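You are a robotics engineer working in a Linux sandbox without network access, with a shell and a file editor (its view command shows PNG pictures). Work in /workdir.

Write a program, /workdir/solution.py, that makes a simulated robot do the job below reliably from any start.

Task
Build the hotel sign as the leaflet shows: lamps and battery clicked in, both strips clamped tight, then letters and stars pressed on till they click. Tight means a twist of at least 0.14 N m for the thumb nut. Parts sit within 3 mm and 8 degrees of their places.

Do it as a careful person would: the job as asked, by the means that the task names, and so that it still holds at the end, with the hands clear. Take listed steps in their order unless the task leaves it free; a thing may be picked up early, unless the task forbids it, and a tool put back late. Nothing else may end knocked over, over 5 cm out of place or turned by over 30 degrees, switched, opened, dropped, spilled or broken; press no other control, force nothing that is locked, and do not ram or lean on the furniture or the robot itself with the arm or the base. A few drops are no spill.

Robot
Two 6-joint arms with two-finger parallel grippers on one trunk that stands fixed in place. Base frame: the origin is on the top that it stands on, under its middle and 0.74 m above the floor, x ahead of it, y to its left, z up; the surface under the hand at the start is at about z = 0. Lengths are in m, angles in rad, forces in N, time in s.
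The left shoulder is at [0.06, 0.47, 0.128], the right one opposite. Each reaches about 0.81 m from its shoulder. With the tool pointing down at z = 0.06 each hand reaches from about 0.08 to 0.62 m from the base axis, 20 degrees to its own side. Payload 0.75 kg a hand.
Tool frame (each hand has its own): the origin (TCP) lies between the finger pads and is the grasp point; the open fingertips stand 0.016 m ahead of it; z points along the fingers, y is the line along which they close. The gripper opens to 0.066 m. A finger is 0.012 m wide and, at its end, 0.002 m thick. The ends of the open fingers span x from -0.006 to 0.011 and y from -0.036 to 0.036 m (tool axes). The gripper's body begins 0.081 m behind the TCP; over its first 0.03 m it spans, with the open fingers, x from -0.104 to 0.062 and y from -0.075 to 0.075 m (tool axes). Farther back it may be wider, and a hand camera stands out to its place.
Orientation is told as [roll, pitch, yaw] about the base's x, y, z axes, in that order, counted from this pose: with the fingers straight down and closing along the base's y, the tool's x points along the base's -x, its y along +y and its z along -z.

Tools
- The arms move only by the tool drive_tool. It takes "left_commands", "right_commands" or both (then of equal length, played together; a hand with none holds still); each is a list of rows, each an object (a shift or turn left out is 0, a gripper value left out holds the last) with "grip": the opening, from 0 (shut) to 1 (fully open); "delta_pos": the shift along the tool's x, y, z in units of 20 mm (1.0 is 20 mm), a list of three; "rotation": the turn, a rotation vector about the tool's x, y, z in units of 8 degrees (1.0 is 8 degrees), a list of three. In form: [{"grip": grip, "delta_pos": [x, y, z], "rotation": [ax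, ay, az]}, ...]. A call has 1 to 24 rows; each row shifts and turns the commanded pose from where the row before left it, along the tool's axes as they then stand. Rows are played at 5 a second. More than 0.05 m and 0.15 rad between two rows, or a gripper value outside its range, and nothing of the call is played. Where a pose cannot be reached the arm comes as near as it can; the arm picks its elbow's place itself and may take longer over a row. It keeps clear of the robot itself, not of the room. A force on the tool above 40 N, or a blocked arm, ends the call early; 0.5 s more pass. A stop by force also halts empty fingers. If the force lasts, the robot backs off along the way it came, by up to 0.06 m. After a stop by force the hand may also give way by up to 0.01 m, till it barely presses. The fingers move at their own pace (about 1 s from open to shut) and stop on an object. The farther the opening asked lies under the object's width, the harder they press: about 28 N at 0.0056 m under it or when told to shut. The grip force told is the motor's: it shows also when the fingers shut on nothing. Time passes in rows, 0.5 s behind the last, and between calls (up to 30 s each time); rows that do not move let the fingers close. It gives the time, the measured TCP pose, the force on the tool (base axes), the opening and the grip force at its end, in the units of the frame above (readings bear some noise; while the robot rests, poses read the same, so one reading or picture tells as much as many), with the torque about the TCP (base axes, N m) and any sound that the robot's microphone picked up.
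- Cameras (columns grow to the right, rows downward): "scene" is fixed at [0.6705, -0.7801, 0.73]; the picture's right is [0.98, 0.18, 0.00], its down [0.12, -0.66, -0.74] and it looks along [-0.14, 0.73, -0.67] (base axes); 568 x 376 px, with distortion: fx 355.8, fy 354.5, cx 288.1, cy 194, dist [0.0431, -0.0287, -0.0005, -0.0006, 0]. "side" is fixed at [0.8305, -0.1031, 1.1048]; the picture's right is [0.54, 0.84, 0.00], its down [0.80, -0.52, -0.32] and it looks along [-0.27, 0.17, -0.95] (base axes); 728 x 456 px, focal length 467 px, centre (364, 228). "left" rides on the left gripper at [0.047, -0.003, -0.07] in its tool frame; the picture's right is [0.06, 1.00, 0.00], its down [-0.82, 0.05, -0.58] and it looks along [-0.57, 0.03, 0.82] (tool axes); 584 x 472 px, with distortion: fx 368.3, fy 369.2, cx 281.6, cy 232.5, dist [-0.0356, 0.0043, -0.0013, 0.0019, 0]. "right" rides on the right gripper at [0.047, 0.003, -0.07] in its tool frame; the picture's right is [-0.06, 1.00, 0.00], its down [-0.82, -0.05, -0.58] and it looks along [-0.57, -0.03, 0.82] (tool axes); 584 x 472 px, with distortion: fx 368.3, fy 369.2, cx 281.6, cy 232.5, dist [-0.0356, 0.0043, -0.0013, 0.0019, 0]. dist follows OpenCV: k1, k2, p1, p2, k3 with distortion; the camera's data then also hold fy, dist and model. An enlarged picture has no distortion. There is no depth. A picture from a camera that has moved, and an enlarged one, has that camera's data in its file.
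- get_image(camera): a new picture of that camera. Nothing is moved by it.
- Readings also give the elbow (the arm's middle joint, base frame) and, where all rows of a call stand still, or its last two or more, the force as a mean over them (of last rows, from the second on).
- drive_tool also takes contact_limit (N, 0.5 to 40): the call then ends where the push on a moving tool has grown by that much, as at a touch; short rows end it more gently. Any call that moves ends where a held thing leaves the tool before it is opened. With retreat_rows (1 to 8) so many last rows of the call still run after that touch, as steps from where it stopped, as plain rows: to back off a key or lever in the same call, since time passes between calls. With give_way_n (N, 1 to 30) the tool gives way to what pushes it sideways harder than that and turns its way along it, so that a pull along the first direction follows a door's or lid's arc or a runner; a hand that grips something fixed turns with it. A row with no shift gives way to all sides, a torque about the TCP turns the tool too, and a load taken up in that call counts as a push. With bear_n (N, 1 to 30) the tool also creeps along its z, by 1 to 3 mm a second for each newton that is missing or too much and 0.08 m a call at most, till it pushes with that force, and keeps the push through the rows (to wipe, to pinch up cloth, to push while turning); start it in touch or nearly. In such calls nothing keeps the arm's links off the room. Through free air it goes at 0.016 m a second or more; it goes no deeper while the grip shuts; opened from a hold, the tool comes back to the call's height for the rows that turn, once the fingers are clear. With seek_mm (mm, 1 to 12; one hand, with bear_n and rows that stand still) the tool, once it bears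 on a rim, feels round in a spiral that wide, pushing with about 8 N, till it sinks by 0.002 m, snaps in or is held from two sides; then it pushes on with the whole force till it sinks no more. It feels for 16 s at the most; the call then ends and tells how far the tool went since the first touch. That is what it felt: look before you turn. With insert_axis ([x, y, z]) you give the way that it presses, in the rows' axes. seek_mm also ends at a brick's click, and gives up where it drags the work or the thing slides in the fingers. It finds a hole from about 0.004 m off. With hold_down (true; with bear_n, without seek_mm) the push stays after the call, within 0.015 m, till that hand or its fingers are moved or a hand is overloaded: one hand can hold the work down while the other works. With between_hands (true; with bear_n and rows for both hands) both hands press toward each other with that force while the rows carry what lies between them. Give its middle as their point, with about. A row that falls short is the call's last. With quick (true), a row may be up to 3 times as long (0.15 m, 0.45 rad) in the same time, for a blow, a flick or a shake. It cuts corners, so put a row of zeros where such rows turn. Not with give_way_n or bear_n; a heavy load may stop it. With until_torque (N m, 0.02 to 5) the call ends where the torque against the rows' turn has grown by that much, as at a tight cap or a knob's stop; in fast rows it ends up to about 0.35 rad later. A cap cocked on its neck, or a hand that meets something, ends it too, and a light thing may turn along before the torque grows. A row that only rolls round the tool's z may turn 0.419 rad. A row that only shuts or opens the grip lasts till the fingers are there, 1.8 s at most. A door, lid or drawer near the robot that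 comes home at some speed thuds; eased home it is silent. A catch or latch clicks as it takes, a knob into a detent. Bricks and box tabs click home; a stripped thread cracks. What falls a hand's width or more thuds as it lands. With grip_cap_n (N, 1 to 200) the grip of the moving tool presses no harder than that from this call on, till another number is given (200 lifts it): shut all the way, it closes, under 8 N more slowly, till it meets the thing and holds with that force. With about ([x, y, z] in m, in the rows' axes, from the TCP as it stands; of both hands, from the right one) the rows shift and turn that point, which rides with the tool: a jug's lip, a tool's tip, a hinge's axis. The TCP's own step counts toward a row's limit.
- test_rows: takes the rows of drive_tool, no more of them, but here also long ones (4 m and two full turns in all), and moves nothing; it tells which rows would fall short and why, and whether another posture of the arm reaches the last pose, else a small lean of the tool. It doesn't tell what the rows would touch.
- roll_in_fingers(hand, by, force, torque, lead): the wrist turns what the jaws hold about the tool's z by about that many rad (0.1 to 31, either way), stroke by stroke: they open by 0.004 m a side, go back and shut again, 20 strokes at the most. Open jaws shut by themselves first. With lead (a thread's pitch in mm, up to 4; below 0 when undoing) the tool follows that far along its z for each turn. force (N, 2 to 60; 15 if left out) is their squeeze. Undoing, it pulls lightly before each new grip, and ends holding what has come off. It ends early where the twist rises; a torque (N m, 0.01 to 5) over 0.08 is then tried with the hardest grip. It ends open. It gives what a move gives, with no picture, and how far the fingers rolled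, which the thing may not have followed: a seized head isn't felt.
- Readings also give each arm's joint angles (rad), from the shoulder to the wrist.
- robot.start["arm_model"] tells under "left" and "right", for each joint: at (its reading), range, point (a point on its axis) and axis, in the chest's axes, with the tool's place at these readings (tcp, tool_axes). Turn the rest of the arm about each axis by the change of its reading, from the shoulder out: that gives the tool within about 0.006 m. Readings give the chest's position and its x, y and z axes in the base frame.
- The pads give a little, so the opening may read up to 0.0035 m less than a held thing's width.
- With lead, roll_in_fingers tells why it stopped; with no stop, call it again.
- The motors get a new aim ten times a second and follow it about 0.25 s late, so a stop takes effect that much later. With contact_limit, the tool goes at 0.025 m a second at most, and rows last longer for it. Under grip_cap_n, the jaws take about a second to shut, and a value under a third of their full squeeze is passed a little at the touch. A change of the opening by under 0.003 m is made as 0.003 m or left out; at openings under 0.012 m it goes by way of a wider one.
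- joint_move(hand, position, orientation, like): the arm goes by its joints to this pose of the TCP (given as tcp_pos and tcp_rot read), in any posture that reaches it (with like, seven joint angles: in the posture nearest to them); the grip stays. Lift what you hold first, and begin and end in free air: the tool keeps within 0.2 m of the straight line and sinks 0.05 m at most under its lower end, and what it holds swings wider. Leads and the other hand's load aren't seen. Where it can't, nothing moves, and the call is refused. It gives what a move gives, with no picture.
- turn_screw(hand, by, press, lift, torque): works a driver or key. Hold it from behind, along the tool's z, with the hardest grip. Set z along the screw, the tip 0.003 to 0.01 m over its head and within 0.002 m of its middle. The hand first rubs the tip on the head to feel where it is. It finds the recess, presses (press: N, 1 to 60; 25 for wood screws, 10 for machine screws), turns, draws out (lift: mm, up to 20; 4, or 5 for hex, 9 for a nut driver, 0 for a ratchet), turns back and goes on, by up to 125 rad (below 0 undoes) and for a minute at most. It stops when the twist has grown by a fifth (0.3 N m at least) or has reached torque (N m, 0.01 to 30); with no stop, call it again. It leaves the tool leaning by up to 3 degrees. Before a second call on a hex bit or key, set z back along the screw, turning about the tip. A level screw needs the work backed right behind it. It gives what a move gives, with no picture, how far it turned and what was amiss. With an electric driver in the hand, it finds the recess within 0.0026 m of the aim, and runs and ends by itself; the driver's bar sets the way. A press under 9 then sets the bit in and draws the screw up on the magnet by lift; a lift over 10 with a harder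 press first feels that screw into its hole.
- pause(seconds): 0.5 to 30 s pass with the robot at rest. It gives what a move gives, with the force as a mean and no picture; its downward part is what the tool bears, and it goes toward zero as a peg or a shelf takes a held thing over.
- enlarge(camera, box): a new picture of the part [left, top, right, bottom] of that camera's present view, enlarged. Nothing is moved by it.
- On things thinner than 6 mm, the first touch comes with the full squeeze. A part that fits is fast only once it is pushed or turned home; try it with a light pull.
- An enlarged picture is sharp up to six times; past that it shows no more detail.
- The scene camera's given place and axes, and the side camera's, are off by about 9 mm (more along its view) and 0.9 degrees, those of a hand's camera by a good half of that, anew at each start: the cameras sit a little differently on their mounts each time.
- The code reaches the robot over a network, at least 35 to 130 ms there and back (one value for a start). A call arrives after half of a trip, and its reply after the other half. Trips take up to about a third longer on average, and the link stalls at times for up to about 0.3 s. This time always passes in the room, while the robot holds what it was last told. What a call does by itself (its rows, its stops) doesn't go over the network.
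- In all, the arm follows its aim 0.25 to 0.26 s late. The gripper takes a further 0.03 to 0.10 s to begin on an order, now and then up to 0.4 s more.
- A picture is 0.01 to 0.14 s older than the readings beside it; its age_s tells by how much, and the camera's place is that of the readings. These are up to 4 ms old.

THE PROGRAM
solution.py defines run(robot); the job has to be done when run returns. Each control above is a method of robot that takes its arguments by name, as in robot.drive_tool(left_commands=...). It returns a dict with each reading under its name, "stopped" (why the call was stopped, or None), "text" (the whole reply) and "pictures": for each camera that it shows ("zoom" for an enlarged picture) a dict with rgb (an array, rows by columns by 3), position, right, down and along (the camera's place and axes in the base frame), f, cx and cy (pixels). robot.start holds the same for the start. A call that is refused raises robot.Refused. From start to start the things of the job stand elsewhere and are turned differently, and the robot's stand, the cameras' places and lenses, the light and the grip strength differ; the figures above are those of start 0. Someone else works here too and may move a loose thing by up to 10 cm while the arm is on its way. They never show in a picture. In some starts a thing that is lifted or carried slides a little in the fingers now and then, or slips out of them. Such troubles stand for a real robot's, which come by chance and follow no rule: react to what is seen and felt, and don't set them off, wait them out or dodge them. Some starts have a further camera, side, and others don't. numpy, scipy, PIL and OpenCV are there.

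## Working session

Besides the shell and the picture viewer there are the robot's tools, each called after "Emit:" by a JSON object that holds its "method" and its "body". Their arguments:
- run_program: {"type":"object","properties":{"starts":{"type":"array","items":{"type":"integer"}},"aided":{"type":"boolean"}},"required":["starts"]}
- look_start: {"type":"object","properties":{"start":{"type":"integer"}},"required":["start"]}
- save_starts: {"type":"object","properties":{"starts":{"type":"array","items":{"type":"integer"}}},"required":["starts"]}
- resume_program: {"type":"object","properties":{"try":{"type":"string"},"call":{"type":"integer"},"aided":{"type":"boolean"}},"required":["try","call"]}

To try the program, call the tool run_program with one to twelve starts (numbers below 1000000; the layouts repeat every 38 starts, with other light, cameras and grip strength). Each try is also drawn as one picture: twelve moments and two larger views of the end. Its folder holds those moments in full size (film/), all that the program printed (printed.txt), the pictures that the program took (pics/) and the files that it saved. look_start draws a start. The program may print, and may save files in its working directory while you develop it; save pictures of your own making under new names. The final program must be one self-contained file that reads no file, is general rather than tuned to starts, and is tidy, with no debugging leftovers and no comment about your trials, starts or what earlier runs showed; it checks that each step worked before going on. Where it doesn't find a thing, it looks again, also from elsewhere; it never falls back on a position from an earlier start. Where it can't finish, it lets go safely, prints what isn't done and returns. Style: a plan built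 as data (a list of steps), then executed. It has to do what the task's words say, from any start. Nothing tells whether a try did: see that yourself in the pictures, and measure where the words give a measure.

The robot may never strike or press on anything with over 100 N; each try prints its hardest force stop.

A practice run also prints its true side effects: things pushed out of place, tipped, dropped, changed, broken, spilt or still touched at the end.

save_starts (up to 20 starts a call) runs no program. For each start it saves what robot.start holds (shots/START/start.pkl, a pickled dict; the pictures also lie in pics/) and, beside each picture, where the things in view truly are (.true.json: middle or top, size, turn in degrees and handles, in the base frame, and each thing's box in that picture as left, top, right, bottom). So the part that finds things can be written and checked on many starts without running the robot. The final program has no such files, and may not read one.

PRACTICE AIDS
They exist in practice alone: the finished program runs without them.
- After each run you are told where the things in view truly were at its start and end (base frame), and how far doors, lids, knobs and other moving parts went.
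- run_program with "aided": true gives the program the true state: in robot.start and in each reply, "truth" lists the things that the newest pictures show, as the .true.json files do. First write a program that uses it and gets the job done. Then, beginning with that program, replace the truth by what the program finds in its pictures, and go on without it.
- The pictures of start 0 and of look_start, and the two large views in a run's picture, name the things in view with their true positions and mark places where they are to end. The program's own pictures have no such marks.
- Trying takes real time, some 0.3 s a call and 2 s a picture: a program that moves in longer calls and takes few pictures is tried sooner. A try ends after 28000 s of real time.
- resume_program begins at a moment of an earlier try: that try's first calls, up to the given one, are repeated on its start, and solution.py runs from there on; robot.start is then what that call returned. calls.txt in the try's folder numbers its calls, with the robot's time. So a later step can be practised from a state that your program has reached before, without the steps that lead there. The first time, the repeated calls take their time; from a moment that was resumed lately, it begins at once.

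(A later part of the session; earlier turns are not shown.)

```bash
cd /workdir && cat src/d_models.py src/e_hand.py
```

```text
# ---------------------------------------------------------------- the kit (mm; z = 0 is a thing's underside)

FLOOR, RIM, STRIP, BAR = 6.2, 22, 5, 8
ROW, END = 35, 131
LAMP_PLACES = ((-76, -ROW), (0, -ROW), (76, -ROW), (-30, ROW))
BATTERY_PLACE = (62, ROW)
LETTER_X = dict(zip("HOTEL", (-92, -46, 0, 46, 92)))
STAR_X = (-60, 0, 60)
OUTLINES = {
    "H": [(-17, -20), (-7, -20), (-7, -4.5), (7, -4.5), (7, -20), (17, -20),
          (17, 20), (7, 20), (7, 4.5), (-7, 4.5), (-7, 20), (-17, 20)],
    "O": box(-17, 17, -20, 20, 6),
    "T": [(-5, -20), (5, -20), (5, 10), (17, 10), (17, 20), (-17, 20), (-17, 10), (-5, 10)],
    "E": [(-17, -20), (17, -20), (17, -11), (-7, -11), (-7, -4.5), (12, -4.5),
          (12, 4.5), (-7, 4.5), (-7, 11), (17, 11), (17, 20), (-17, 20)],
    "L": [(-17, -20), (17, -20), (17, -10), (-7, -10), (-7, 20), (-17, 20)],
}
O_HOLE = box(-7, 7, -11, 11)[::-1]


def case_shape():
    s = Shape(3).prism(box(-142, 142, -61, 61), 6, RIM, DARK, crease=0.2, foot=0.5, weight=0.4)
    for side in (-1, 1):
        channel = box(-121, 121, ROW * side - 22, ROW * side + 22)
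        s.prism(channel[::-1], FLOOR, RIM, DARK, crease=0.3, foot=0).mark(channel, FLOOR, LIGHT)
        for y in (ROW * side - 6, ROW * side + 6):
            s.mark(box(-118, 118, y - 1.5, y + 1.5), FLOOR, ORANGE)
    for (x, y), half in [(p, 12) for p in LAMP_PLACES] + [(BATTERY_PLACE, 19)]:
        for k in (-half, half):
            s.prism(ring(x + k, y, 2.5, 10), FLOOR, FLOOR + 6, DARK, crease=0, step=1)
    for x0, x1 in ((-25.7, -23.2), (-17.2, -14.8), (-7.9, -5.6)):
        s.mark(box(x0, x1, -4.8, 4.8), RIM, LIGHT, step=1.5)
    s.mark([(20.2, -4.8), (22.5, -4.8), (26, 4.8), (16.8, 4.8)], RIM, LIGHT, step=1.5)
    for x in (-END, END):
        s.prism(ring(x, 0, 2.9, 10), RIM, 46.5, LIGHT, step=1.5)
        for y in (-ROW, ROW):
            s.prism(ring(x, y, 2.5, 10), RIM, 35, ANY, weight=0.5, step=1.5)
    return s


def letter_shape(letter):
    s = Shape(1.2).prism(OUTLINES[letter], 0, 14, RED)
    return s.prism(O_HOLE, 0, 14, RED) if letter == "O" else s


def lamp_shape():
    s = Shape(1.2).prism(box(-21, 21, -9, 9, 3), 0, 12, WHITE)
    for x in (-13, 0, 13):
        s.mark(ring(x, 0, 4, 16), 12.3, YELLOW)
    return s


def battery_shape():
    s = Shape(1.2).prism(box(-28, 28, -14, 14, 3), 0, 15, (-0.55, 0, 0.85))
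    for k in (-1, 1):
        s.edge((8.2 * k, -14, 15), (8.2 * k, 14, 15), UP, (-k, 0, 0), BLUE, printed=True)
    return s


def bar_shape():
    s = Shape(1.5).prism(box(-10, 10, -58, 58), 0, BAR, WHITE)
    for y in (-ROW, 0, ROW):
        s.mark(ring(0, y, 3.5, 16), BAR, DARK)
    return s


def strip_shape(colour, hole):
    s = Shape(2).prism(box(-141, 141, -25, 25), 0, STRIP, colour)
    for x in (-END, END):
        s.mark(ring(x, 0, 3.4, 16), STRIP, hole)
    return s


def letter_strip_shape():
    s = strip_shape(WHITE, DARK).mark(O_HOLE + (LETTER_X["O"], 0), STRIP, PINK, step=1.5)
    for letter, x in LETTER_X.items():
        outline = box(-17, 17, -20, 20) if letter == "O" else np.array(OUTLINES[letter])
        s.mark(outline + (x, 0), STRIP, PINK, step=1.5)
    return s


def star_strip_shape():
    s = strip_shape(BLUE, ANY)
    for x in STAR_X:
        s.mark(ring(x, 0, 19.8, 10, 9.8), STRIP, (0.8, 0.5, -0.3), step=1.2)
    return s


def board_shape(rails=()):
    s = Shape(5).prism(box(-150, 150, -125, 125), 0, 6, (0.8, 0.1, -0.9), crease=0, foot=0.3)
    for x, y in rails:
        s.solid(box(x - 5, x + 5, -120, y), 16)
    return s


def leaflet_shape():
    """The card in its own plane: its rim and its two large pictures of the sign."""
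    s, middle, scale = Shape(3).solid(box(0, 1, 0, 1), 0), np.array([101.4, 46.4]), 0.568
    s.mark(box(-210, 210, 0, 297), 0, LIGHT, step=6).mark(box(33, 168.7, 40.4, 78.8), 0, DARK)
    s.mark([(-161, 62), (-47, 41.7), (-35.5, 62.5), (-153, 82.2)], 0, DARK)
    s.edge((-174.4, 38.4, 0), (-44.5, 13.4, 0), UP, (-0.19, -0.98, 0), DARK, printed=True)
    for letter, x in LETTER_X.items():
        s.mark(middle + scale * (np.array(OUTLINES[letter]) + (x, -ROW)), 0, (0, -0.7, -0.7), weight=0.3)
    for x in STAR_X:
        s.mark(middle + scale * ring(x, ROW, 20, 10, 10), 0, ORANGE, weight=0.3)
    return s


def finger_shape(opening):
    """The edges of the two fingers in the tool's frame; the opening is in mm."""
    s = Shape(1).solid(box(0, 1, 0, 1), -1000)
    for k in (-1, 1):
        front, back, heel, ridge = ((x, k * (opening / 2 + y), z) for x, y, z in FINGER)
        s.edge(front, back, -UP, (0, -k, 0), DARK, printed=True, step=0.7)
        s.edge(back, heel, -UP, (0, -k, 0), DARK, printed=True)
        s.edge(front, ridge, -UP, (1, 0, 0), DARK, printed=True)
    return s.done()


RAILED = ("letter strip", "star strip", "bar")
TRAY = board_shape(((-110, 120), (-25, 120), (100, 20))).done()
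FINGER = ((9.2, 0, 15.5), (-1.1, 0, 15.5), (-15, 3.65, -25), (15.1, 14.1, -15))
TIP = np.array([4.0, 0, 15.5]) * MM
SHAPES = {
    "case": case_shape().done(),
    "leaflet": leaflet_shape().done(),
    "board": board_shape().done(),
    "lamp": lamp_shape().done(),
    "battery": battery_shape().done(),
    "letter strip": letter_strip_shape().done(),
    "star strip": star_strip_shape().done(),
    "bar": bar_shape().done(),
    "nut": Shape(1).prism(ring(0, 0, 10.9, 24), 0, 14, DARK).mark(ring(0, 0, 3.5, 16), 14, ANY).done(),
    "star": Shape(1.2).prism(ring(0, 0, 20, 10, 10), 0, 13, ANY, crease=1).done(),
    **{letter: letter_shape(letter).done() for letter in OUTLINES},
}



# ---------------------------------------------------------------- arms

OPEN = 66 * MM
JOINTS = [0, 1, 3, 4, 5, 6]
LOW = np.array([-3.0, -1.0, 0.16, -3.0, 0.25, -3.0])
HIGH = np.array([3.0, 1.39, 2.5, 3.0, 2.17, 3.0])
STIFFNESS = np.array([80.0, 250, 420, 20, 70, 8])
GIVE = np.array([2, 5, 20, 4, 14, 4]) * 0.001
SLACK = np.array([[-2, -45, -10, -2, -4, -3], [2, -6, 2, 2, 4, 3]]) * 0.001


def tool_at(tip, yaw, lean=0.0):
    """The tool's frame with the fingertips at tip; a lean above 0 swings the camera overhead."""
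    R = rz(yaw) @ DOWN @ ry(lean)
    return frame(R, np.asarray(tip, float) - R @ TIP)


def gripper_points(opening):
    """Points on the gripper, and for each the index of the margin that it stands for."""
    rows = []
    for z in (15.5, 11, 6, 0, -7, -15, -25, -38, -52, -66):
        back = 15.5 - z
        for x in np.linspace(-1.1 - 0.34 * back, 9.2 + 0.2 * back, 3):
            y = opening / MM / 2 + 2.2 + 0.39 * back
            rows += [(x, k * y, z, (back > 12) + 2 * (back > 35)) for k in (-1, 1)]
    rows += [(x, k * opening / MM / 2, 15.5, 0) for x in (-1.1, 9.2) for k in (-1, 1)]
    rows += [(x, y, -81, 4) for x in np.linspace(-104, 62, 8) for y in np.linspace(-75, 75, 7)]
    rows += [(x, y, -58, 3) for x in (40, 52, 64) for y in (-22, -8, 8, 22)]
    rows = np.array(rows)
    return rows[:, :3] * MM, rows[:, 3].astype(int)


class Hand:
    """An arm. q is what its joints read, aim what they were told, and error what has to be
    added to q to give the tool's true pose; lag is how far they stay behind going down and up."""

    def __init__(self, robot, name):
        self.robot, self.name = robot, name
        model, picture = robot.start["arm_model"][name], robot.start["pictures"][name]
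        point, chest = np.array(model["point"]), UP * robot.start["chest position"][2]
        self.shoulder = point[1] + chest
        self.links = norm(point[3] - point[1]), norm(point[5] - point[3]), norm(model["tcp"] - point[5])
        q = self.ik(frame(np.array(model["tool_axes"]).T, model["tcp"] + chest))
        self.zero = q - np.array(model["at"])[JOINTS] * self.signs(q, model)
        self.sign = self.signs(q, model)
        self.read(robot.start)
        self.aim, self.way, self.synced = self.q.copy(), np.zeros(6), False
        self.lag = SLACK.copy()
        self.error, self.side = np.zeros(6), np.sign(self.shoulder[1])
        self.load, self.hold, self.parked = None, None, False
        self.mount = self.find_mount(picture)

    def signs(self, q, model):
        axes = self.jacobian(q)[3:].T @ self.fk(q)[:3, :3].T
        return np.sign((axes * np.array(model["axis"])[JOINTS]).sum(1))

    def find_mount(self, picture):
        """The camera's true place on the gripper, from where the fingers show in its picture."""
        told = inv(self.tcp) @ View.told(picture)
        view = View(picture, told)
        view.rgb = 16 * np.sqrt(np.maximum(view.rgb, 0))
        fit = view.track(finger_shape(self.width / MM), np.eye(4), carry(spread(6, 0.35), inv(told)))
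        return inv(fit.pose) @ told

    def read(self, reply):
        name = self.name
        self.reply = reply
        turn = Rotation.from_euler("xyz", reply[name + "_tcp_rot"]).as_matrix()
        self.tcp = frame(turn @ DOWN, reply[name + "_tcp_pos"])
        self.q = self.zero + self.sign * np.array(reply[name + "_joint angles"])[JOINTS]
        self.width = reply[name + "_width"]

    # kinematics

    def ik(self, T):
        a, b, c = self.links
        x, y, z = np.moveaxis(T[..., :3, 3] - c * T[..., :3, 2] - self.shoulder, -1, 0)
        waist, out = np.arctan2(y, x), np.hypot(x, y)
        elbow = np.arccos(np.clip((out ** 2 + z ** 2 - a * a - b * b) / (2 * a * b), -1, 1))
        shoulder = np.arctan2(out, z) - np.arctan2(b * np.sin(elbow), a + b * np.cos(elbow))
        M = ry(-shoulder - elbow) @ rz(-waist) @ T[..., :3, :3]
        return stack(waist, shoulder, elbow, np.arctan2(M[..., 1, 2], M[..., 0, 2]),
                     np.arccos(np.clip(M[..., 2, 2], -1, 1)), np.arctan2(M[..., 2, 1], -M[..., 2, 0]))

    def fk(self, q):
        a, b, c = self.links
        q = np.moveaxis(q, -1, 0)
        upper = rz(q[0]) @ ry(q[1])
        fore = upper @ ry(q[2])
        R = fore @ rz(q[3]) @ ry(q[4]) @ rz(q[5])
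        return frame(R, self.shoulder + a * upper[..., 2] + b * fore[..., 2] + c * R[..., 2])

    def spheres(self, q):
        """Middles and radii of spheres that enclose the arm's links."""
        upper = rz(q[..., 0]) @ ry(q[..., 1])
        elbow = self.shoulder + self.links[0] * upper[..., 2]
        knee = self.shoulder + 0.3 * (upper @ ry(-math.atan2(0.06, 0.3)))[..., 2]
        wrist = elbow + self.links[1] * (upper @ ry(q[..., 2]))[..., 2]
        tool = self.fk(q)
        chain = ((self.shoulder, knee, np.linspace(0.4, 1, 11), 0.022), (knee, elbow, (0.5, 1), 0.038),
                 (elbow, wrist, (0.08, 0.16), 0.036), (elbow, wrist, np.linspace(0.25, 1, 10), 0.03),
                 (wrist, tool[..., :3, 3], (0.15, 0.3, 0.45), 0.04))
        middles = [a + t * (b - a) for a, b, steps, _ in chain for t in steps]
        return np.stack(middles, -2), np.array([r for _, _, steps, r in chain for _ in steps])

    def jacobian(self, q):
        T = self.fk(q)
        return np.array([offset(T, moved) / 1e-5 for moved in self.fk(q + 1e-5 * np.eye(6))]).T

    def joints_for(self, T):
        return np.clip(self.ik(T) - self.error, LOW, HIGH)

    def strain(self, T):
        """How badly a pose suits the arm: 0 at ease, about 1 nearly stretched, infinite out of reach."""
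        exact = self.ik(T)
        q = exact - self.error
        room = np.minimum(np.minimum(q - LOW, HIGH - q).min(-1), exact[..., 2] - 0.15)
        cost = np.maximum(0.9 - exact[..., 2], 0) ** 2 * 3 + np.maximum(0.12 - room, 0) * 8
        return np.where(room > 0, cost, np.inf)

    @property
    def pose(self):
        return self.fk(self.q + self.error)

    @property
    def tip(self):
        return apply(self.pose, TIP)

    # moving

    def jump(self, q):
        """Go by the joints; this also sets anew what they were told."""
        T = self.fk(q)
        reading = np.zeros(7)
        reading[JOINTS] = (q - self.zero) * self.sign
        turn = Rotation.from_matrix(T[:3, :3] @ DOWN).as_euler("xyz")
        try:
            self.read(self.robot.joint_move(hand=self.name, position=T[:3, 3].tolist(),
                                            orientation=turn.tolist(), like=reading.tolist()))
        except self.robot.Refused:
            return self.play([q])
        self.aim, self.way, self.synced = q.copy(), np.sign(q - self.aim), not self.reply["stopped"]
        return self.reply

    def play(self, aims, grip=None, **options):
        """Send the joints through these aims, in as many rows as that takes."""
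        rows, last = [], self.aim
        for aim in aims:
            whole = offset(self.fk(last), self.fk(aim))
            count = math.ceil(max(norm(whole[:3]) / 0.04, norm(whole[3:]) / 0.13, 1))
            poses = [self.fk(q) for q in np.linspace(last, aim, count + 1)]
            for step in map(offset, poses, poses[1:]):
                rows.append({"delta_pos": (step[:3] / 0.02).tolist(), "rotation": (step[3:] / (8 * DEG)).tolist()})
                if grip is not None:
                    rows[-1]["grip"] = float(np.clip(grip / OPEN, 0, 1))
            self.way = np.where(np.abs(aim - last) > 0.0005, np.sign(aim - last), self.way)
            last = aim
        self.aim = np.array(last)
        for i in range(0, len(rows), 24):
            self.read(self.robot.drive_tool(**{self.name + "_commands": rows[i:i + 24]}, **options))
            if self.reply["stopped"]:
                self.aim, self.synced = self.q + self.lag.mean(0), False
                break
        return self.reply

    def glide(self, T, step=0.03, grip=None, **options):
        """Move the tool along a straight line to T, making up for the joints' friction."""
        start, before = self.pose, self.q
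        d = offset(start, T)
        count = math.ceil(max(norm(d[:3]) / step, norm(d[3:]) / 0.1, 1))
        path = [self.q] + [self.joints_for(start @ nudge(d * (i + 1) / count)) for i in range(count)]
        aims, lag = [], self.aim - self.q
        for a, b in zip(path, path[1:]):
            lag = np.where(np.abs(b - a) * count < 0.0007, lag, np.where(b > a, self.lag[1], self.lag[0]))
            aims.append(b + lag)
        reply = self.play(aims, grip, **options)
        if self.synced and not options:
            last = path[-1] - path[-2]
            for j in np.flatnonzero((np.abs(self.q - before) > 0.003) & ((self.q - before) * last > 0)):
                way = int(last[j] > 0)
                change = np.clip(self.aim[j] - self.q[j] - self.lag[way, j], -0.008, 0.008)
                self.lag[way, j] += (0.5 if j == 1 else 0.0) * change
        return reply

    def levers(self, point):
        """How each joint shifts a point that rides with the tool, and turns the tool (base axes)."""
        J, T = self.jacobian(self.q + self.error), self.pose
        turn = T[:3, :3] @ J[3:]
        return np.vstack([T[:3, :3] @ J[:3] - skew(point - T[:3, 3]) @ turn, turn])

    def inch(self, point, shift, turn=0.0):
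        """Shift a point that rides with the tool and turn the tool about the upright, by elbow and
        wrist alone: waist and shoulder stick too much for small steps, so they are left at rest."""
        step = np.r_[0, 0, np.linalg.solve(self.levers(point)[[0, 1, 2, 5], 2:], np.r_[shift, turn])]
        way = np.where(np.abs(step) > 0.001, np.sign(step), self.way)
        aim = self.aim + step + (way - self.way) * (SLACK[1] - SLACK[0]) * 0.4
        aim = np.clip(aim, self.q + step + SLACK[0] - GIVE, self.q + step + SLACK[1] + GIVE)
        aim[:2] = (self.q + self.lag.mean(0))[:2]
        return self.play([aim, aim])

    def bear(self, point, force):
        """Push straight down on a point with about this force."""
        torque = -force * self.levers(point)[2]
        aim = self.q + torque / STIFFNESS + np.where(torque > 0, SLACK[1], SLACK[0])
        count = math.ceil(norm(offset(self.fk(self.aim), self.fk(aim))[:3]) / 0.012)
        return self.play(list(np.linspace(self.aim, aim, count + 1)[1:]) + [aim] * 3)

    def grip(self, opening):
        return self.play([self.aim], opening)

    def look(self):
        picture = self.robot.get_image(camera=self.name)["pictures"][self.name]
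        view = View(picture, self.pose @ self.mount)
        front, back, heel, ridge = np.array(FINGER) + (0, self.width / MM / 2, 0)
        outline = np.array([ridge + (ridge - front) * 0.6, front, back, heel + (heel - back) * 0.5])
        for k in (-1, 1):
            uv, side = view.pixels(outline * (MM, k * MM, MM), self.pose), view.c[0] + k * 2000
            cv2.fillPoly(view.free, [np.round(np.vstack([uv, (side, 2000), (side, uv[0, 1])])).astype(np.int32)], 0)
        view.free = cv2.erode(view.free, np.ones((5, 5)))
        return view


class Calibration:
    """Learns the errors of both arms' joints from their views of the case, which lies level."""

    def __init__(self, hands):
        self.state, self.doubt, self.known = np.zeros(15), np.zeros((15, 15)), False
        self.part = {hand: slice(6 * i, 6 * i + 6) for i, hand in enumerate(hands)}
        self.last = {hand: hand.q for hand in hands}
        for hand, own in self.part.items():
            hand.error = self.state[own]
            J = hand.jacobian(hand.ik(tool_at((0.42, 0.55 * hand.shoulder[1], 0.05), 0)))[:3]
            self.doubt[own, own] = np.linalg.inv(np.eye(6) / (3 * DEG) ** 2 + J.T @ J / (6 * MM) ** 2)

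    def learn(self, hand, view, fit, touched=True):
        """Take in one fit of the case, set the view's camera right and return the case's pose."""
        seen, own = inv(view.camera) @ fit.pose, self.part[hand]
        self.doubt[own, own] += np.eye(6) * (0.0008 + 0.004 * norm(hand.q - self.last[hand])) ** 2
        self.doubt[12:, 12:] += touched * np.diag([1.5 * MM, 1.5 * MM, 0.5 * DEG]) ** 2
        self.last[hand], noise = hand.q, 6 * fit.cov + spread(0.3, 0.15)

        def miss(x):
            return offset(hand.fk(hand.q + x[own]) @ hand.mount @ seen, flat(x[12], x[13], 0, x[14]))

        for fresh in (not self.known, True):
            start, doubt = self.state.copy(), self.doubt.copy()
            if fresh:
                start[12:], doubt[12:], doubt[:, 12:] = np.r_[fit.pose[:2, 3], yaw_of(fit.pose)], 0, 0
                doubt[12:, 12:] = np.diag([0.1, 0.1, 1.0]) ** 2
            x = start
            for _ in range(3):
                r = miss(x)
                H = np.array([(miss(x + 1e-5 * e) - r) / 1e-5 for e in np.eye(15)]).T
                r = r + H @ (start - x)
                S = np.linalg.inv(H @ doubt @ H.T + noise)
                x = start - doubt @ H.T @ S @ r
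            if r @ S @ r < 25:
                self.state[:], self.doubt, self.known = x, doubt - doubt @ H.T @ S @ H @ doubt, True
                break
        view.camera = hand.pose @ hand.mount
        return view.camera @ seen

    def unsure(self, hand, T):
        """Covariance of the pose T of a thing at rest as this hand's camera will find it."""
        J, own = hand.jacobian(hand.q + hand.error), self.part[hand]
        return carry(J @ self.doubt[own, own] @ J.T, inv(hand.pose) @ T)
```

```bash
cd /workdir && cat src/f_world.py src/g_scout.py exp/dbg.py exp/e11.py dev.py mk.sh sl.sh
```

```text
# ---------------------------------------------------------------- what stands where

AREA = (0.10, 0.80, -0.72, 0.68)
COUNT = {"case": 1, "leaflet": 1, "board": 2, "star strip": 1, "letter strip": 1, "bar": 2,
         "battery": 1, "nut": 2, "lamp": 4, **dict.fromkeys("HOTEL", 1), "star": 3}
SYMMETRY = {"board": 2, "bar": 2, "battery": 2, "lamp": 2, "H": 2, "O": 2, "star": 5, "nut": 24}
FURNITURE = ("case", "leaflet", "board")
MARGINS = (1, 2, 4, 7, 11, 14)
LEVEL = spread((3, 3, 1.5), (0.7, 0.7, 4))
TILTED = spread((2, 2, 3), (12, 12, 4))


def leaning(x, y, yaw):
    """The frame of the leaflet with the middle of its lower edge at x, y."""
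    return flat(x, y, 3 * MM, yaw) @ frame(rz(TURN / 4) @ rx(60 * DEG))


def level(T, z=None):
    return flat(*T[:2, 3], T[2, 3] if z is None else z, yaw_of(T))


class Thing:
    def __init__(self, kind, pose):
        self.kind, self.pose, self.shape = kind, pose, SHAPES[kind]

    @property
    def middle(self):
        return apply(self.pose, UP * self.shape.top / 2)

    def hull(self, view):
        return cv2.convexHull(view.pixels(self.shape.point, self.pose).astype(np.float32))


class Relief:
    """The height of everything on the table, on a grid of 1 mm, widened by each of the margins."""

    def __init__(self, things):
        self.corner = np.array(AREA[::2])
        size = np.round((np.array(AREA[1::2]) - self.corner) / MM).astype(int)
        height = np.zeros(size[::-1], np.float32)
        for thing in things:
            T, shape = thing.pose, thing.shape
            if tilt_of(T) < 5 * DEG:
                M = np.c_[T[:2, :2] * shape.CELL, T[:2, :2] @ shape.corner + T[:2, 3] - self.corner] / MM
                layer = cv2.warpAffine(shape.height, M, tuple(size), flags=cv2.INTER_NEAREST, borderValue=-1)
                np.maximum(height, layer + np.float32(T[2, 3]), out=height)
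            elif thing.kind != "leaflet":
                P = apply(T, shape.point)
                hull = cv2.convexHull(np.round((P[:, :2] - self.corner) / MM).astype(np.int32))
                np.maximum(height, cv2.fillConvexPoly(np.zeros_like(height), hull, P[:, 2].max()), out=height)
        self.maps = np.array([height] + [cv2.dilate(height, disc(r)) for r in MARGINS])
        self.leaflets = [inv(t.pose) for t in things if t.kind == "leaflet"]

    def height(self, P, margin=-1):
        j, i = np.moveaxis(np.round((P[..., :2] - self.corner) / MM).astype(int), -1, 0)
        return self.maps[margin + 1, i.clip(0, self.maps.shape[1] - 1), j.clip(0, self.maps.shape[2] - 1)]

    def from_leaflet(self, P):
        gap = np.full(P.shape[:-1], np.inf)
        for T in self.leaflets:
            local = apply(T, P)
            gap = np.minimum(gap, np.linalg.norm(local - local.clip((-0.21, 0, -0.01), (0.21, 0.297, 0)), axis=-1))
        return gap

    def gaps(self, hand, T, opening):
        """How far the gripper stays above the table's things, with three margins, and how far
        gripper and arm stay from the leaflet."""
        points, margin = gripper_points(opening)
        P = apply(T, points)
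        bottom = P[..., 2] - np.take(MARGINS, margin) * 0.4 * MM
        above = [(bottom - self.height(P, np.minimum(margin + k, 5))).min(-1) for k in range(3)]
        middles, radii = hand.spheres(hand.ik(T))
        beside = np.minimum(self.from_leaflet(P).min(-1) - 5 * MM, (self.from_leaflet(middles) - radii).min(-1))
        return above, beside

    def cost(self, hand, T, opening, wary=6 * MM):
        """How awkward each of these poses of the tool is; infinite where it can't be taken."""
        cost = hand.strain(T)
        reached = np.isfinite(cost)
        if reached.any():
            above, beside = self.gaps(hand, T[reached], opening)
            extra = 0.5 * (above[1] < 0) + 0.3 * (above[2] < 0) + 40 * np.maximum(wary + 0.015 - beside, 0)
            cost[reached] += np.where((above[0] < 0) | (beside < wary), np.inf, extra)
        return cost


class World:
    def __init__(self):
        self.things, self.reliefs = [], {}

    def of(self, kind):
        return [t for t in self.things if t.kind == kind]

    def mark_tray(self):
        """The board that the strips lie on has rails."""
        for board in self.of("board"):
            for strip in self.of("star strip"):
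                x, y, _ = apply(inv(board.pose), strip.pose[:3, 3])
                if abs(x) < 0.15 and abs(y) < 0.125 and board.shape is not TRAY:
                    board.shape, board.pose = TRAY, board.pose @ flat(0, 0, 0, math.pi * (y > 0))

    def relief(self, *without):
        things = [t for t in self.things if t not in without]
        key = tuple((id(t), len(t.shape.solids), t.pose.round(3).tobytes()) for t in things)
        if key not in self.reliefs:
            self.reliefs = dict(list(self.reliefs.items())[-2:])
            self.reliefs[key] = Relief(things)
        return self.reliefs[key]

    def floor(self, kind, T):
        """The height at which a thing of this kind comes to lie at T."""
        if kind in FURNITURE:
            return 0.0
        ground = self.relief(*(t for t in self.things if t.kind not in FURNITURE))
        P = apply(T, SHAPES[kind].point)
        return float(np.percentile(ground.height(P if kind in RAILED else (P + 3 * T[:3, 3]) / 4), 97))

    def settle(self, view, kind, T, cov):
        """Fit a loose thing that is near T as one that lies level, or else as one that is tilted."""
        shape = SHAPES[kind]
        if kind == "leaflet" or tilt_of(T) > 60 * DEG:
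            return view.track(shape, T, cov + spread(2, 1))
        pivot, eye = flat(0, 0, -shape.top), view.camera[:3, 3]
        ray = apply(T, UP * shape.top) - eye
        rest = level(T)
        for _ in range(2):
            z = self.floor(kind, rest)
            rest = flat(*(eye + ray * (z + shape.top - eye[2]) / ray[2])[:2], z, yaw_of(T))
        fit = view.track(shape, rest, cov + carry(LEVEL, pivot), 2)
        if kind in FURNITURE + RAILED[:2] or not 0.25 < fit.support < 0.9:
            return fit
        starts = [fit.pose] + [T] * (tilt_of(T) > 5 * DEG)
        tilted = max((view.track(shape, S, cov + carry(TILTED, pivot), 3) for S in starts), key=lambda f: f.support)
        return tilted if tilted.support > fit.support + 0.07 and tilt_of(tilted.pose) > 5 * DEG else fit

    def guesses(self, view, kind, shape=None):
        """Places in a picture where a thing of this kind may be, each with a score."""
        shape, fold = shape or SHAPES[kind], SYMMETRY.get(kind, 1)
        if kind == "leaflet":
            plans = [Plan(view, leaning(x, 0, a * DEG), (-0.6, 0.6, -0.15, 0.4), 4 * MM)
                     for x, a in zip(*every((0.26, 0.29, 0.32, 0.35, 0.38), (-14, 0, 14)))]
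            found = [g for plan in plans for g in plan.search(shape, 0, np.arange(-9, 10, 3) * DEG, 1, 100)]
            return [(s, leaning(*(T[:3, 3] - T[:3, 1] * (T[2, 3] - 3 * MM) / T[2, 1])[:2], yaw_of(T) - TURN / 4))
                    for s, T in sorted(found, key=lambda g: -g[0])[:3]]
        radius = norm(shape.high - shape.low) / 2
        cell = 1.5 * MM if radius < 0.1 else 4 * MM
        z, height = {"case": (14 * MM, 14 * MM), "board": (6 * MM, 6 * MM)}.get(kind, (19 * MM, shape.top))
        if (z, cell) not in view.plans:
            view.plans[z, cell] = Plan(view, flat(0, 0, z), AREA, cell)
        count = math.ceil(TURN / fold * radius / (2.5 * cell))
        return view.plans[z, cell].search(shape, height, np.arange(count) * TURN / fold / count, 8,
                                          50 if radius < 0.1 else 110)

    def find(self, views, wanted, doubt=spread(0, 0), anywhere=False):
        """Look in these pictures for so many more things of each kind, and note them."""
        guesses = [(score, kind, view, T) for kind in wanted if wanted[kind] > 0 for view in views
                   for score, T in self.guesses(view, kind) if score > 0.3 and not self.taken(view, kind, T, anywhere)]
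        fits, tried = [], dict.fromkeys(wanted, 0)
        for score, kind, view, T in sorted(guesses, key=lambda g: -g[0]):
            if tried[kind] < 4 + 3 * wanted[kind]:
                tried[kind] += 1
                fit = self.settle(view, kind, T, doubt)
                if kind == "case":
                    fit = max(fit, self.settle(view, kind, fit.pose @ flat(0, 0, 0, math.pi), doubt), key=lambda f: f.support)
                if fit.support > 0.6 and fit.share > (0.3 if kind in FURNITURE else 0.6):
                    fits.append((fit.support * min(fit.share, 1) ** 0.5 * len(SHAPES[kind].point) ** 0.15, kind, view, fit))
        wanted, found = dict(wanted), []
        for _, kind, view, fit in sorted(fits, key=lambda f: -f[0]):
            if wanted[kind] > 0 and not self.taken(view, kind, fit.pose, anywhere):
                wanted[kind] -= 1
                found.append(Thing(kind, fit.pose))
                self.things.append(found[-1])
                found[-1].fit = fit
        return found

    def taken(self, view, kind, T, anywhere):
        """Whether something known already shows where this thing would be."""
        uv = tuple(view.pixels(UP * SHAPES[kind].top, T))
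        if kind in ("case", "leaflet"):
            return False
        if kind == "board":
            return any(norm(t.pose[:3, 3] - T[:3, 3]) < 0.25 for t in self.things if t.kind in ("board", "case"))
        others = (t for t in self.things if t.kind != "board" and not (anywhere and t.kind == "case"))
        return any(cv2.pointPolygonTest(t.hull(view), uv, True) > -4 for t in others)


# ---------------------------------------------------------------- getting about and looking round

class Trouble(Exception):
    """Something did not go as it should; the step may be tried again."""


CLEAR = 0.075
LOOKOUTS = ((0.52, 0.30, 0.42), (0.60, 0.18, 0.30), (0.60, 0.40, 0.30), (0.40, 0.38, 0.30), (0.40, 0.14, 0.30))
FURTHER = ((0.66, 0.28, 0.24), (0.50, 0.28, 0.24), (0.52, 0.08, 0.26), (0.34, 0.28, 0.26), (0.64, 0.06, 0.26),
           (0.52, 0.46, 0.26), (0.64, 0.48, 0.26), (0.28, 0.48, 0.28), (0.40, 0.02, 0.26), (0.50, 0.58, 0.30))


class Scout:
    """Moves the hands through free air and keeps the picture of the world up to date."""

    def __init__(self, robot):
        self.robot, self.world = robot, World()
        self.hands = self.left, self.right = Hand(robot, "left"), Hand(robot, "right")
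        self.calibration = Calibration(self.hands)
        self.expected = dict(COUNT)

    @property
    def case(self):
        return self.world.of("case")[0]

    def missing(self, *kinds):
        return {kind: self.expected[kind] - len(self.world.of(kind)) for kind in kinds or self.expected}

    # moving

    def headroom(self, hand, path):
        """The least room that a hand and its load have along a path of joint angles."""
        relief = self.world.relief(hand.load)
        q = np.vstack([np.linspace(a, b, 4 + int(14 * np.abs(b - a).max())) for a, b in zip(path, path[1:])])
        T = hand.fk(q + hand.error)
        above, beside = relief.gaps(hand, T, hand.width)
        room = np.minimum(above[2] - 0.012, beside - 0.006)
        if hand.load:
            P = apply(T @ hand.hold, hand.load.shape.point[::7])
            room = np.minimum(room, np.minimum(P[..., 2] - relief.height(P, 5), relief.from_leaflet(P)).min(-1) - 0.012)
        return room.min() - min(room[0], room[-1], 0)

    def travel(self, hand, T):
        """Take a hand to T by its joints, raising the arm on the way as far as is needed."""
        for other in self.hands:
            if other is not hand:
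                self.park(other)
        self.swing(hand, T)

    def swing(self, hand, T):
        self.rise(hand)
        start, goal, paths = hand.q, hand.joints_for(T), []
        for lift in (0, 0.08, 0.16, 0.3, 0.5):
            up = np.array([0, -lift, 0, 0, 0, 0])
            paths += [[start, goal]] if not lift else [[start, goal + up, goal], [start, start + up, goal],
                                                        [start, start + up, goal + up, goal]]
        for q in max(paths, key=lambda path: min(self.headroom(hand, path), -1e-4))[1:]:
            hand.jump(np.clip(q, LOW, HIGH) + hand.lag.mean(0))
        hand.parked = False
        if hand.reply["stopped"] and norm(hand.q - goal) > 0.1:
            raise Trouble("the arm was stopped on its way")

    def rise(self, hand, height=CLEAR):
        if hand.tip[2] < height - 0.008:
            hand.glide(shifted(hand.pose, UP * (height - hand.tip[2])))

    def park(self, hand):
        if not hand.parked:
            self.swing(hand, tool_at((0.37, 0.45 * hand.side, 0.22), hand.side * -0.3))
            hand.parked = True

    # looking

    def viewpoint(self, hand, point, distance, slant=0.0, heading=None):
        """A pose from which the hand's camera has this point in its view."""
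        yaw, lean, far = every(np.arange(24) * 15 * DEG, np.arange(-15, 41, 5) * DEG, (1, 1.2, 1.5))
        T = tool_at((0, 0, 0), yaw, lean)
        camera = T @ hand.mount
        ray = camera[:, :3, :3] @ unit(np.array([0, -0.1, 1]))
        T = shifted(T, np.asarray(point) - (distance * far)[:, None] * ray - camera[:, :3, 3])
        cost = 3 * np.abs(np.arccos(-ray[:, 2]) - slant) + 4 * (far - 1) + 0.2 * np.abs(hand.ik(T) - hand.q).max(1)
        cost += 0.4 * self.world.relief().cost(hand, T, OPEN, 0.025)
        cost += np.where(apply(T, TIP[None])[:, 0, 2] < CLEAR, np.inf, 0)
        if heading is not None:
            cost += 2 * np.abs(wrap(yaw - heading))
        return T[cost.argmin()] if np.isfinite(cost.min()) else None

    def peek(self, hand, point, distance, slant=0.0, heading=None):
        """Go and take a picture of a point; a list with that picture, or an empty one."""
        T = self.viewpoint(hand, point, distance, slant, heading)
        if T is None:
            return []
        self.travel(hand, T)
        if hand.width < OPEN - 4 * MM:
            hand.grip(OPEN)
        return [hand.look()]

    def see_case(self, hand, view, doubt=spread((3, 3, 0.5), (0.3, 0.3, 1)), touched=True):
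        """Find the case in a picture, anew if it has been moved, and learn from it."""
        case = self.case
        unsure = self.calibration.unsure(hand, case.pose)
        fit = view.track(case.shape, case.pose, doubt + unsure)
        if fit.support < 0.62:
            starts = [case.pose] + [T for _, T in self.world.guesses(view, case.kind, case.shape)[:3]]
            starts += [T @ flat(0, 0, 0, math.pi) for T in starts[1:]]
            wide = spread((8, 8, 1), (0.3, 0.3, 3)) + unsure
            other = max((view.track(case.shape, level(T, 0), wide) for T in starts), key=lambda f: f.support * f.share ** 0.3)
            fit = other if other.support > max(fit.support + 0.08, 0.6) else fit
        if fit.support < 0.5:
            return None
        seen = self.calibration.learn(hand, view, fit, touched)
        case.pose = level(seen, 0)
        return seen

    def calibrate(self, hand):
        heading = math.atan2(*(self.case.pose[:3, 3] - hand.shoulder)[1::-1])
        seen = 0
        for distance, slant, turn in ((0.25, 30, 0.9), (0.22, 45, 0), (0.25, 30, -0.9), (0.3, 15, 1.6), (0.3, 15, -1.6)):
            if seen < 3:
                for view in self.peek(hand, self.case.pose[:3, 3], distance, slant * DEG, heading + turn * hand.side):
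                    seen += self.see_case(hand, view, touched=False) is not None
        if seen < 2:
            raise Trouble(f"the {hand.name} hand's camera can't make out the case")

    def find_case(self):
        for hand in (self.right, self.left):
            for y in (-0.04, -0.16, 0.08):
                for view in self.peek(hand, (0.52, y, 0), 0.36, 20 * DEG):
                    if self.world.find([view], {"case": 1}, spread((5, 5, 8), (4, 4, 0))):
                        return self.see_case(hand, view, spread(8, 3))
        raise Trouble("the case is nowhere to be seen")

    def find_leaflet(self, hand):
        """The arms pass close over the leaflet's corners, so its place has to be known well."""
        world = self.world
        rough = world.of("leaflet")
        middle = np.mean([apply(t.pose, (0, 0.06, 0)) for t in rough], 0)
        for shift in (0, 0.12, -0.12):
            views = self.peek(hand, middle + (0, shift, 0), 0.36, 15 * DEG)
            if world.find(views, {"leaflet": 1}, spread((10, 4, 4), 1.5)):
                world.things = [t for t in world.things if t not in rough]
                return

    def find_all(self, views):
        world = self.world
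        world.find(views, self.missing("board"), spread((3, 3, 1), 1))
        world.find(views, self.missing(*RAILED[:2]), spread((3, 3, 8), 0))
        world.mark_tray()
        world.find(views, {kind: n for kind, n in self.missing().items() if kind not in FURNITURE})

    def survey(self):
        world = self.world
        if not world.find([View(self.robot.start["pictures"]["scene"])], {"leaflet": 1}, spread((12, 8, 8), 2)):
            world.things += [Thing("leaflet", leaning(x, y, 0)) for x in (0.29, 0.35) for y in (-0.17, 0.17)]
        self.find_case()
        for hand in (self.right, self.left):
            self.calibrate(hand)
            if hand is self.right:
                self.find_leaflet(hand)
            self.find_all([view for x, y, distance in LOOKOUTS
                           for view in self.peek(hand, (x, y * hand.side, 0), distance)])
        for hand in self.hands:
            for x, y, distance in FURTHER:
                if self.lacks(hand):
                    self.find_all(self.peek(hand, (x, y * hand.side, 0), distance))

    def lacks(self, hand):
        return any(n > 0 for n in self.missing().values())


import time, pickle
_LOG=open('log.txt','w',buffering=1)
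np.set_printoptions(precision=1,suppress=True,linewidth=220)
def log(*a): print(*a,file=_LOG)
def six(d): return np.r_[d[:3]/MM,d[3:]/DEG]
def p4(T): return np.r_[T[:3,3]/MM,yaw_of(T)/DEG,tilt_of(T)/DEG]
def _note(s,tag,r,q0):
    n=s.name
    extra=[(k,v) for k,v in r.items() if not k.startswith(('left','right','chest','time','text','stopped','pictures','truth','stops so'))]
    log(n[0],tag,'t',r['time'],'tip',s.tip*1000,'dq',np.round((s.q-q0)*1000).astype(int),'lag',np.round((s.aim-s.q)*1000).astype(int),'F',r.get(n+'_mean force',r[n+'_force']),'M',r[n+'_moment'],'w',r[n+'_width'],r[n+'_gripper_force'],r['stopped'] or '',extra or '')
_RAW={}
def _wrap(name):
    _RAW[name]=getattr(Hand,name)
    f=getattr(Hand,name)
    def g(s,*a,**k):
        q0=s.q; r=f(s,*a,**k); _note(s,name+(str({x:y for x,y in k.items()}) if k else ''),s.reply,q0); return r
    setattr(Hand,name,g)
_wrap('jump'); _wrap('play')
_N=[0]
def shot(v,items,tag,keep=True):
    im=np.clip(v.rgb,0,255).astype(np.uint8)[:,:,::-1].copy()
    for shape,T in items:
        _,uv,n,col,w,J=v.edges(shape,T)
        if not len(uv): continue
        gap,clear=v.match(uv,n,col,2)
        for p,g,c in zip(uv,gap,clear):
            x,y=p.round().astype(int)
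            cv2.rectangle(im,(x,y),(x,y),(0,255,0) if abs(g)<1 and c>0.4 else (255,0,255),-1)
    _N[0]+=1; cv2.imwrite(f'v{_N[0]:03d}_{tag}.jpg',im,[1,92])
    if keep: pickle.dump(dict(rgb=np.clip(v.rgb,0,255).astype(np.float16),f=v.f,c=v.c,free=v.free,camera=v.camera,poses=[T for _,T in items]),open(f'v{_N[0]:03d}_{tag}.pkl','wb'))
    log('  shot',_N[0],tag)
def truth(robot,name):
    r=robot.get_image(camera='scene'); out=[]
    for t in r.get('truth') or robot.start['truth']:
        if name in t['name']: out.append(flat(*t['centre'][:2],t['foot_top_z'][0],t['yaw']*DEG))
    return out

def dump(sc,name='world.pkl'):
    pickle.dump(dict(things=[(t.kind,t.pose,t.shape is TRAY) for t in sc.world.things],state=sc.calibration.state),open(name,'wb'))
_look=Hand.look
def look(s):
    v=_look(s); _LAST[:]=[v]; return v
_LAST=[]; Hand.look=look
_find=World.find
def find(s,views,wanted,*a,**k):
    t=time.process_time(); out=_find(s,views,wanted,*a,**k)
    if any(n>0 for n in wanted.values()): log('  find %.1fs'%(time.process_time()-t),{k:n for k,n in wanted.items() if n>0},' | '.join('%s %.2f/%.2f %s'%(o.kind,o.fit.support,o.fit.share,p4(o.pose).round().astype(int)) for o in out))
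    return out
World.find=find
_all=Scout.find_all
def find_all(s,views):
    _all(s,views)
    for v in views: shot(v,[(t.shape,t.pose) for t in s.world.things],'survey')
Scout.find_all=find_all
_sc=Scout.see_case
def see_case(s,h,v,*a,**k):
    T=_sc(s,h,v,*a,**k); log('  case',None if T is None else p4(T),'err',h.error/DEG)
    if T is None: shot(v,[(s.case.shape,s.case.pose)],'nocase')
    return T
Scout.see_case=see_case
def run(robot):
    s=Scout(robot); s.survey(); dump(s); print({k:n for k,n in s.missing().items() if n})
import pickle, glob, sys, time, json
_ns=globals()
for _f in sorted(glob.glob('/workdir/src/[a-h]_*.py')): exec(compile(open(_f).read(),_f,'exec'),_ns)
from mont import mont
def draw(v,items,scale=2,crop=None):
    im=cv2.resize(np.clip(v.rgb,0,255).astype(np.uint8)[:,:,::-1],None,fx=scale,fy=scale,interpolation=cv2.INTER_CUBIC)
    m=cv2.resize(v.free,None,fx=scale,fy=scale,interpolation=cv2.INTER_NEAREST)
    cs,_=cv2.findContours(m,cv2.RETR_LIST,cv2.CHAIN_APPROX_SIMPLE); cv2.drawContours(im,cs,-1,(255,120,0),1)
    for shape,T in items:
        _,uv,n,col,w,J=v.edges(shape,T)
        if not len(uv): continue
        gap,clear=v.match(uv,n,col,2)
        for p,g,c in zip(uv,gap,clear):
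            x,y=((p+0.5)*scale-0.5).round().astype(int)
            cv2.rectangle(im,(x,y),(x+(scale>1),y+(scale>1)),(0,255,0) if abs(g)<1 and c>0.4 else (255,0,255),-1)
    if crop is not None:
        x,y,r=[int(k*scale) for k in crop]; im=cv2.copyMakeBorder(im,r,r,r,r,0); x=np.clip(x,0,im.shape[1]-2*r); y=np.clip(y,0,im.shape[0]-2*r); im=im[y:y+2*r,x:x+2*r].copy()
    return im
def rectify(v,T,z,xr,yr,res,grid=10):
    xs=np.arange(xr[0],xr[1],res); ys=np.arange(yr[1],yr[0],-res); X,Y=np.meshgrid(xs,ys)
    uv=v.pixels(np.stack([X,Y,0*X+z],-1)*MM,T).astype(np.float32)
    im=np.clip(cv2.remap(v.rgb,uv,None,cv2.INTER_CUBIC),0,255).astype(np.uint8)[:,:,::-1].copy()
    if grid:
      for x in np.arange(np.ceil(xr[0]/grid)*grid,xr[1],grid):
        for y in np.arange(np.ceil(yr[0]/grid)*grid,yr[1],grid):
            cv2.drawMarker(im,(int(round((x-xr[0])/res)),int(round((yr[1]-y)/res))),(0,200,0) if abs(x)>1e-6 and abs(y)>1e-6 else (255,0,255),cv2.MARKER_CROSS,5,1)
    return im
def pk(f): return pickle.load(open(f,'rb'))
np.set_printoptions(precision=2,suppress=True,linewidth=160)
def six(d): return np.r_[d[:3]/MM,d[3:]/DEG]
def loadv(f):
    d=pk(f); v=View.__new__(View); v.rgb=d['rgb'].astype(np.float32); v.f,v.c,v.free,v.camera=d['f'],d['c'],d['free'],d['camera']; v.size=np.array(v.rgb.shape[1::-1]); v.plans={}; return v,d['poses']
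class FakeRobot:
    def __init__(s,n): s.start=pk(f'/workdir/shots/{n}/start.pkl')
#!/bin/bash
cd /workdir; cat src/[a-h]_*.py exp/dbg.py "$@" > solution.py; python3 -m py_compile solution.py
#!/bin/bash
grep -v "shot" "$1" | sed 's/ w 0.*\(\[(.*\)$/ \1/; s/ case \[.*//; s/ sd \[.*//; s/  */ /g; s/\[ /[/g; s/ \]/]/g' | cut -c1-${2:-200}
```

View /workdir/start0/pics/000_scene.png

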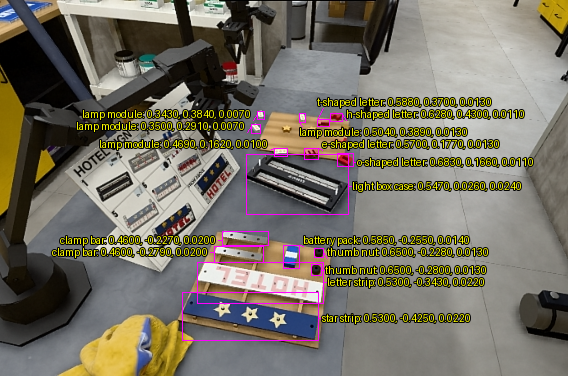

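View /workdir/tmp/m.png

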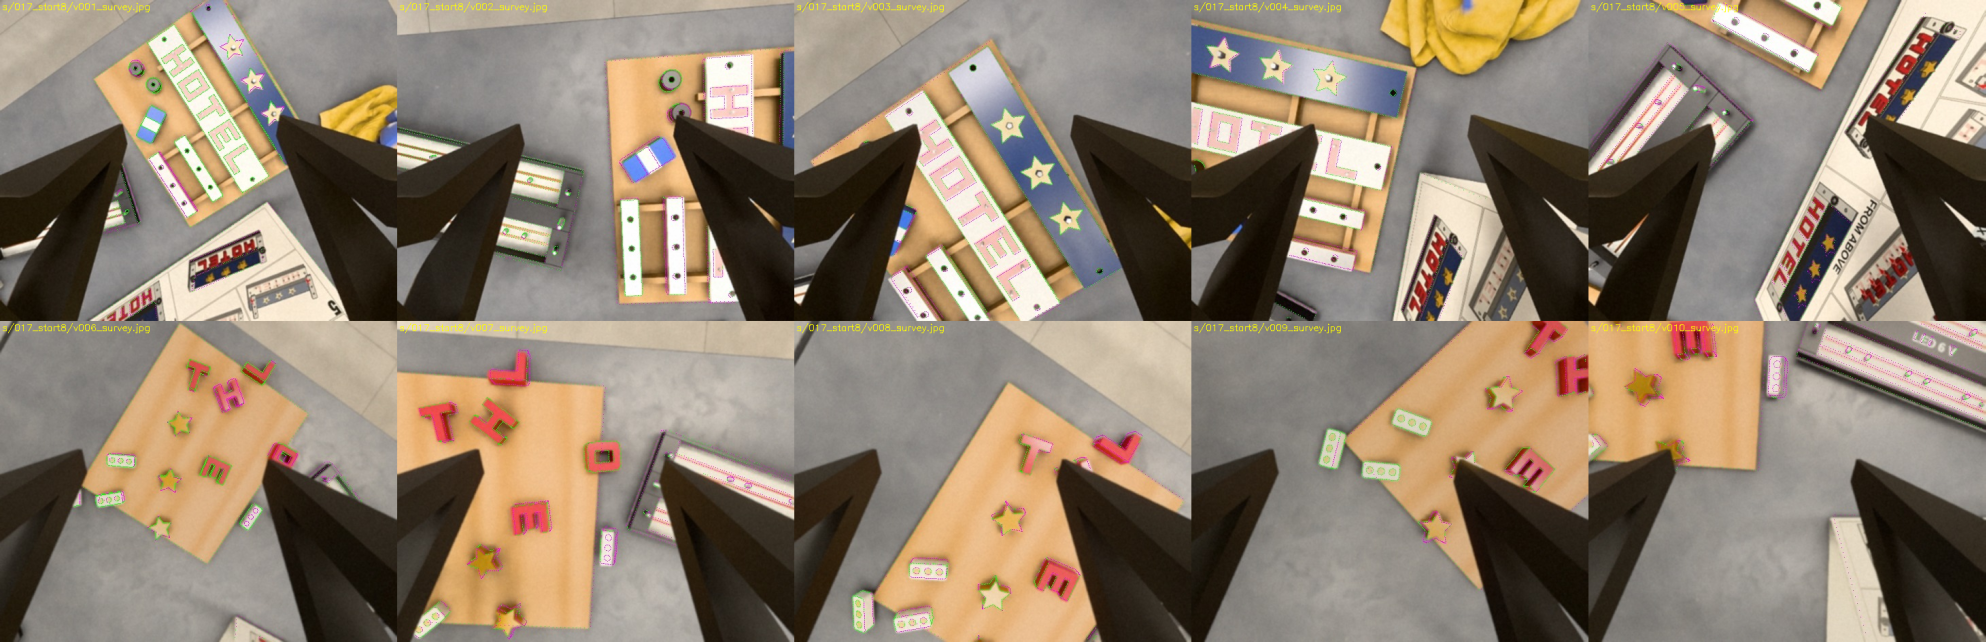

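```bash
cd /workdir && ls; ls exp src_old runs; ls runs/017_start8; cat shots/8/pics/000_scene.true.json | head -c 1500; echo; cat lay2.py | head -40
```

```text
__pycache__
ba.py
ba2.py
ba3.py
ba4.py
dev.py
err1.py
exp
lay.py
lay2.py
mk.sh
mont.py
pics
rect.py
runs
shots
sl.sh
solution.py
src
src_old
start0
tmp
exp:
base.py
dbg.py
e1.py
e10.py
e11.py
e2.py
e3.py
e4.py
e5.py
e6.py
e7.py
e8.py
e9.py
hand.py

runs:
003_start1
004_start1
005_start3
006_start25
006_start3
006_start32
007_start3
008_start12
008_start20
008_start3
008_start7
009_start3
010_start37
011_start37
012_start37
013_start11
013_start37
014_start37
015_start3
016_start0
016_start13
016_start14
016_start19
016_start21
016_start24
016_start25
016_start27
016_start31
016_start35
016_start36
016_start8
017_start30
017_start8

src_old:
a_math.py
b_shape.py
c_view.py
d_models.py
e_hand.py
calls.txt
film
film.png
log.txt
pics
printed.txt
solution.py
v001_survey.jpg
v001_survey.pkl
v002_survey.jpg
v002_survey.pkl
v003_survey.jpg
v003_survey.pkl
v004_survey.jpg
v004_survey.pkl
v005_survey.jpg
v005_survey.pkl
v006_survey.jpg
v006_survey.pkl
v007_survey.jpg
v007_survey.pkl
v008_survey.jpg
v008_survey.pkl
v009_survey.jpg
v009_survey.pkl
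v010_survey.jpg
v010_survey.pkl
world.pkl
{"time_s": 0.0, "things": [{"name": "light box case", "centre": [0.533, -0.023, 0.024], "size": [0.284, 0.122, 0.047], "yaw": -106.0, "tilt": 0, "foot_top_z": [0.0, 0.047], "box": [209, 154, 301, 248]}, {"name": "letter strip", "centre": [0.53, -0.343, 0.022], "size": [0.282, 0.05, 0.012], "yaw": 180.0, "tilt": 0, "foot_top_z": [0.016, 0.028], "box": [130, 113, 230, 160]}, {"name": "star strip", "centre": [0.53, -0.425, 0.022], "size": [0.282, 0.05, 0.012], "yaw": 180.0, "tilt": 0, "foot_top_z": [0.016, 0.028], "box": [116, 102, 215, 146]}, {"name": "clamp bar", "centre": [0.46, -0.279, 0.02], "size": [0.02, 0.116, 0.008], "yaw": 90.0, "tilt": 0, "foot_top_z": [0.016, 0.024], "box": [196, 126, 237, 146]}, {"name": "clamp bar", "centre": [0.46, -0.227, 0.02], "size": [0.02, 0.116, 0.008], "yaw": 90.0, "tilt": 0, "foot_top_z": [0.016, 0.024], "box": [207, 134, 248, 155]}, {"name": "lamp module", "centre": [0.489, 0.155, 0.009], "size": [0.042, 0.018, 0.013], "yaw": 0.0, "tilt": 90, "foot_top_z": [0.0, 0.018], "box": [308, 222, 327, 238]}, {"name": "lamp module", "centre": [0.365, 0.42, 0.01], "size": [0.042, 0.018, 0.013], "yaw": -148.0, "tilt": 24, "foot_top_z": [0.0, 0.019], "box": [449, 263, 462, 286]}, {"name": "lamp module", "centre": [0.451, 0.381, 0.013], "size": [0.042, 0.018, 0.013], "yaw": 119.0, "tilt": 0, "foot_top_z": [0.006, 0.019], "box": [400, 275, 424, 292]}, {"name": "lamp module", "centre": [0.389, 0.364, 0.013], "size": [0.042, 0.018, 0.013], "yaw": 132.0, "
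from lay import *
ims=[]
for s in range(38):
    st=pickle.load(open(f'shots/{s}/start.pkl','rb')); p=st['pictures']['side']; res=0.003
    xs=np.arange(0.76,0.16,-res); ys=np.arange(0.55,-0.45,-res); X,Y=np.meshgrid(xs,ys,indexing='ij')
    uv=proj(p,np.stack([X,Y,0*X+0.006],-1)).astype(np.float32); im=cv2.remap(p['rgb'][:,:,::-1],uv[...,0],uv[...,1],cv2.INTER_LINEAR)
    px=lambda x,y:(int((0.55-y)/res),int((0.76-x)/res))
    for sy in(0.47,-0.47): cv2.circle(im,px(0.06,sy),int(0.57/res),(0,255,0),1)
    for x in (0.3,0.4,0.5,0.6):
        for y in np.arange(-0.3,0.31,0.1): cv2.drawMarker(im,px(x,y),(255,0,255) if abs(y)<0.01 else (255,255,0),cv2.MARKER_CROSS,5,1)
    ims.append(im)
mont(ims[:36],6,'tmp/m.png',labels=[str(i) for i in range(36)])
```

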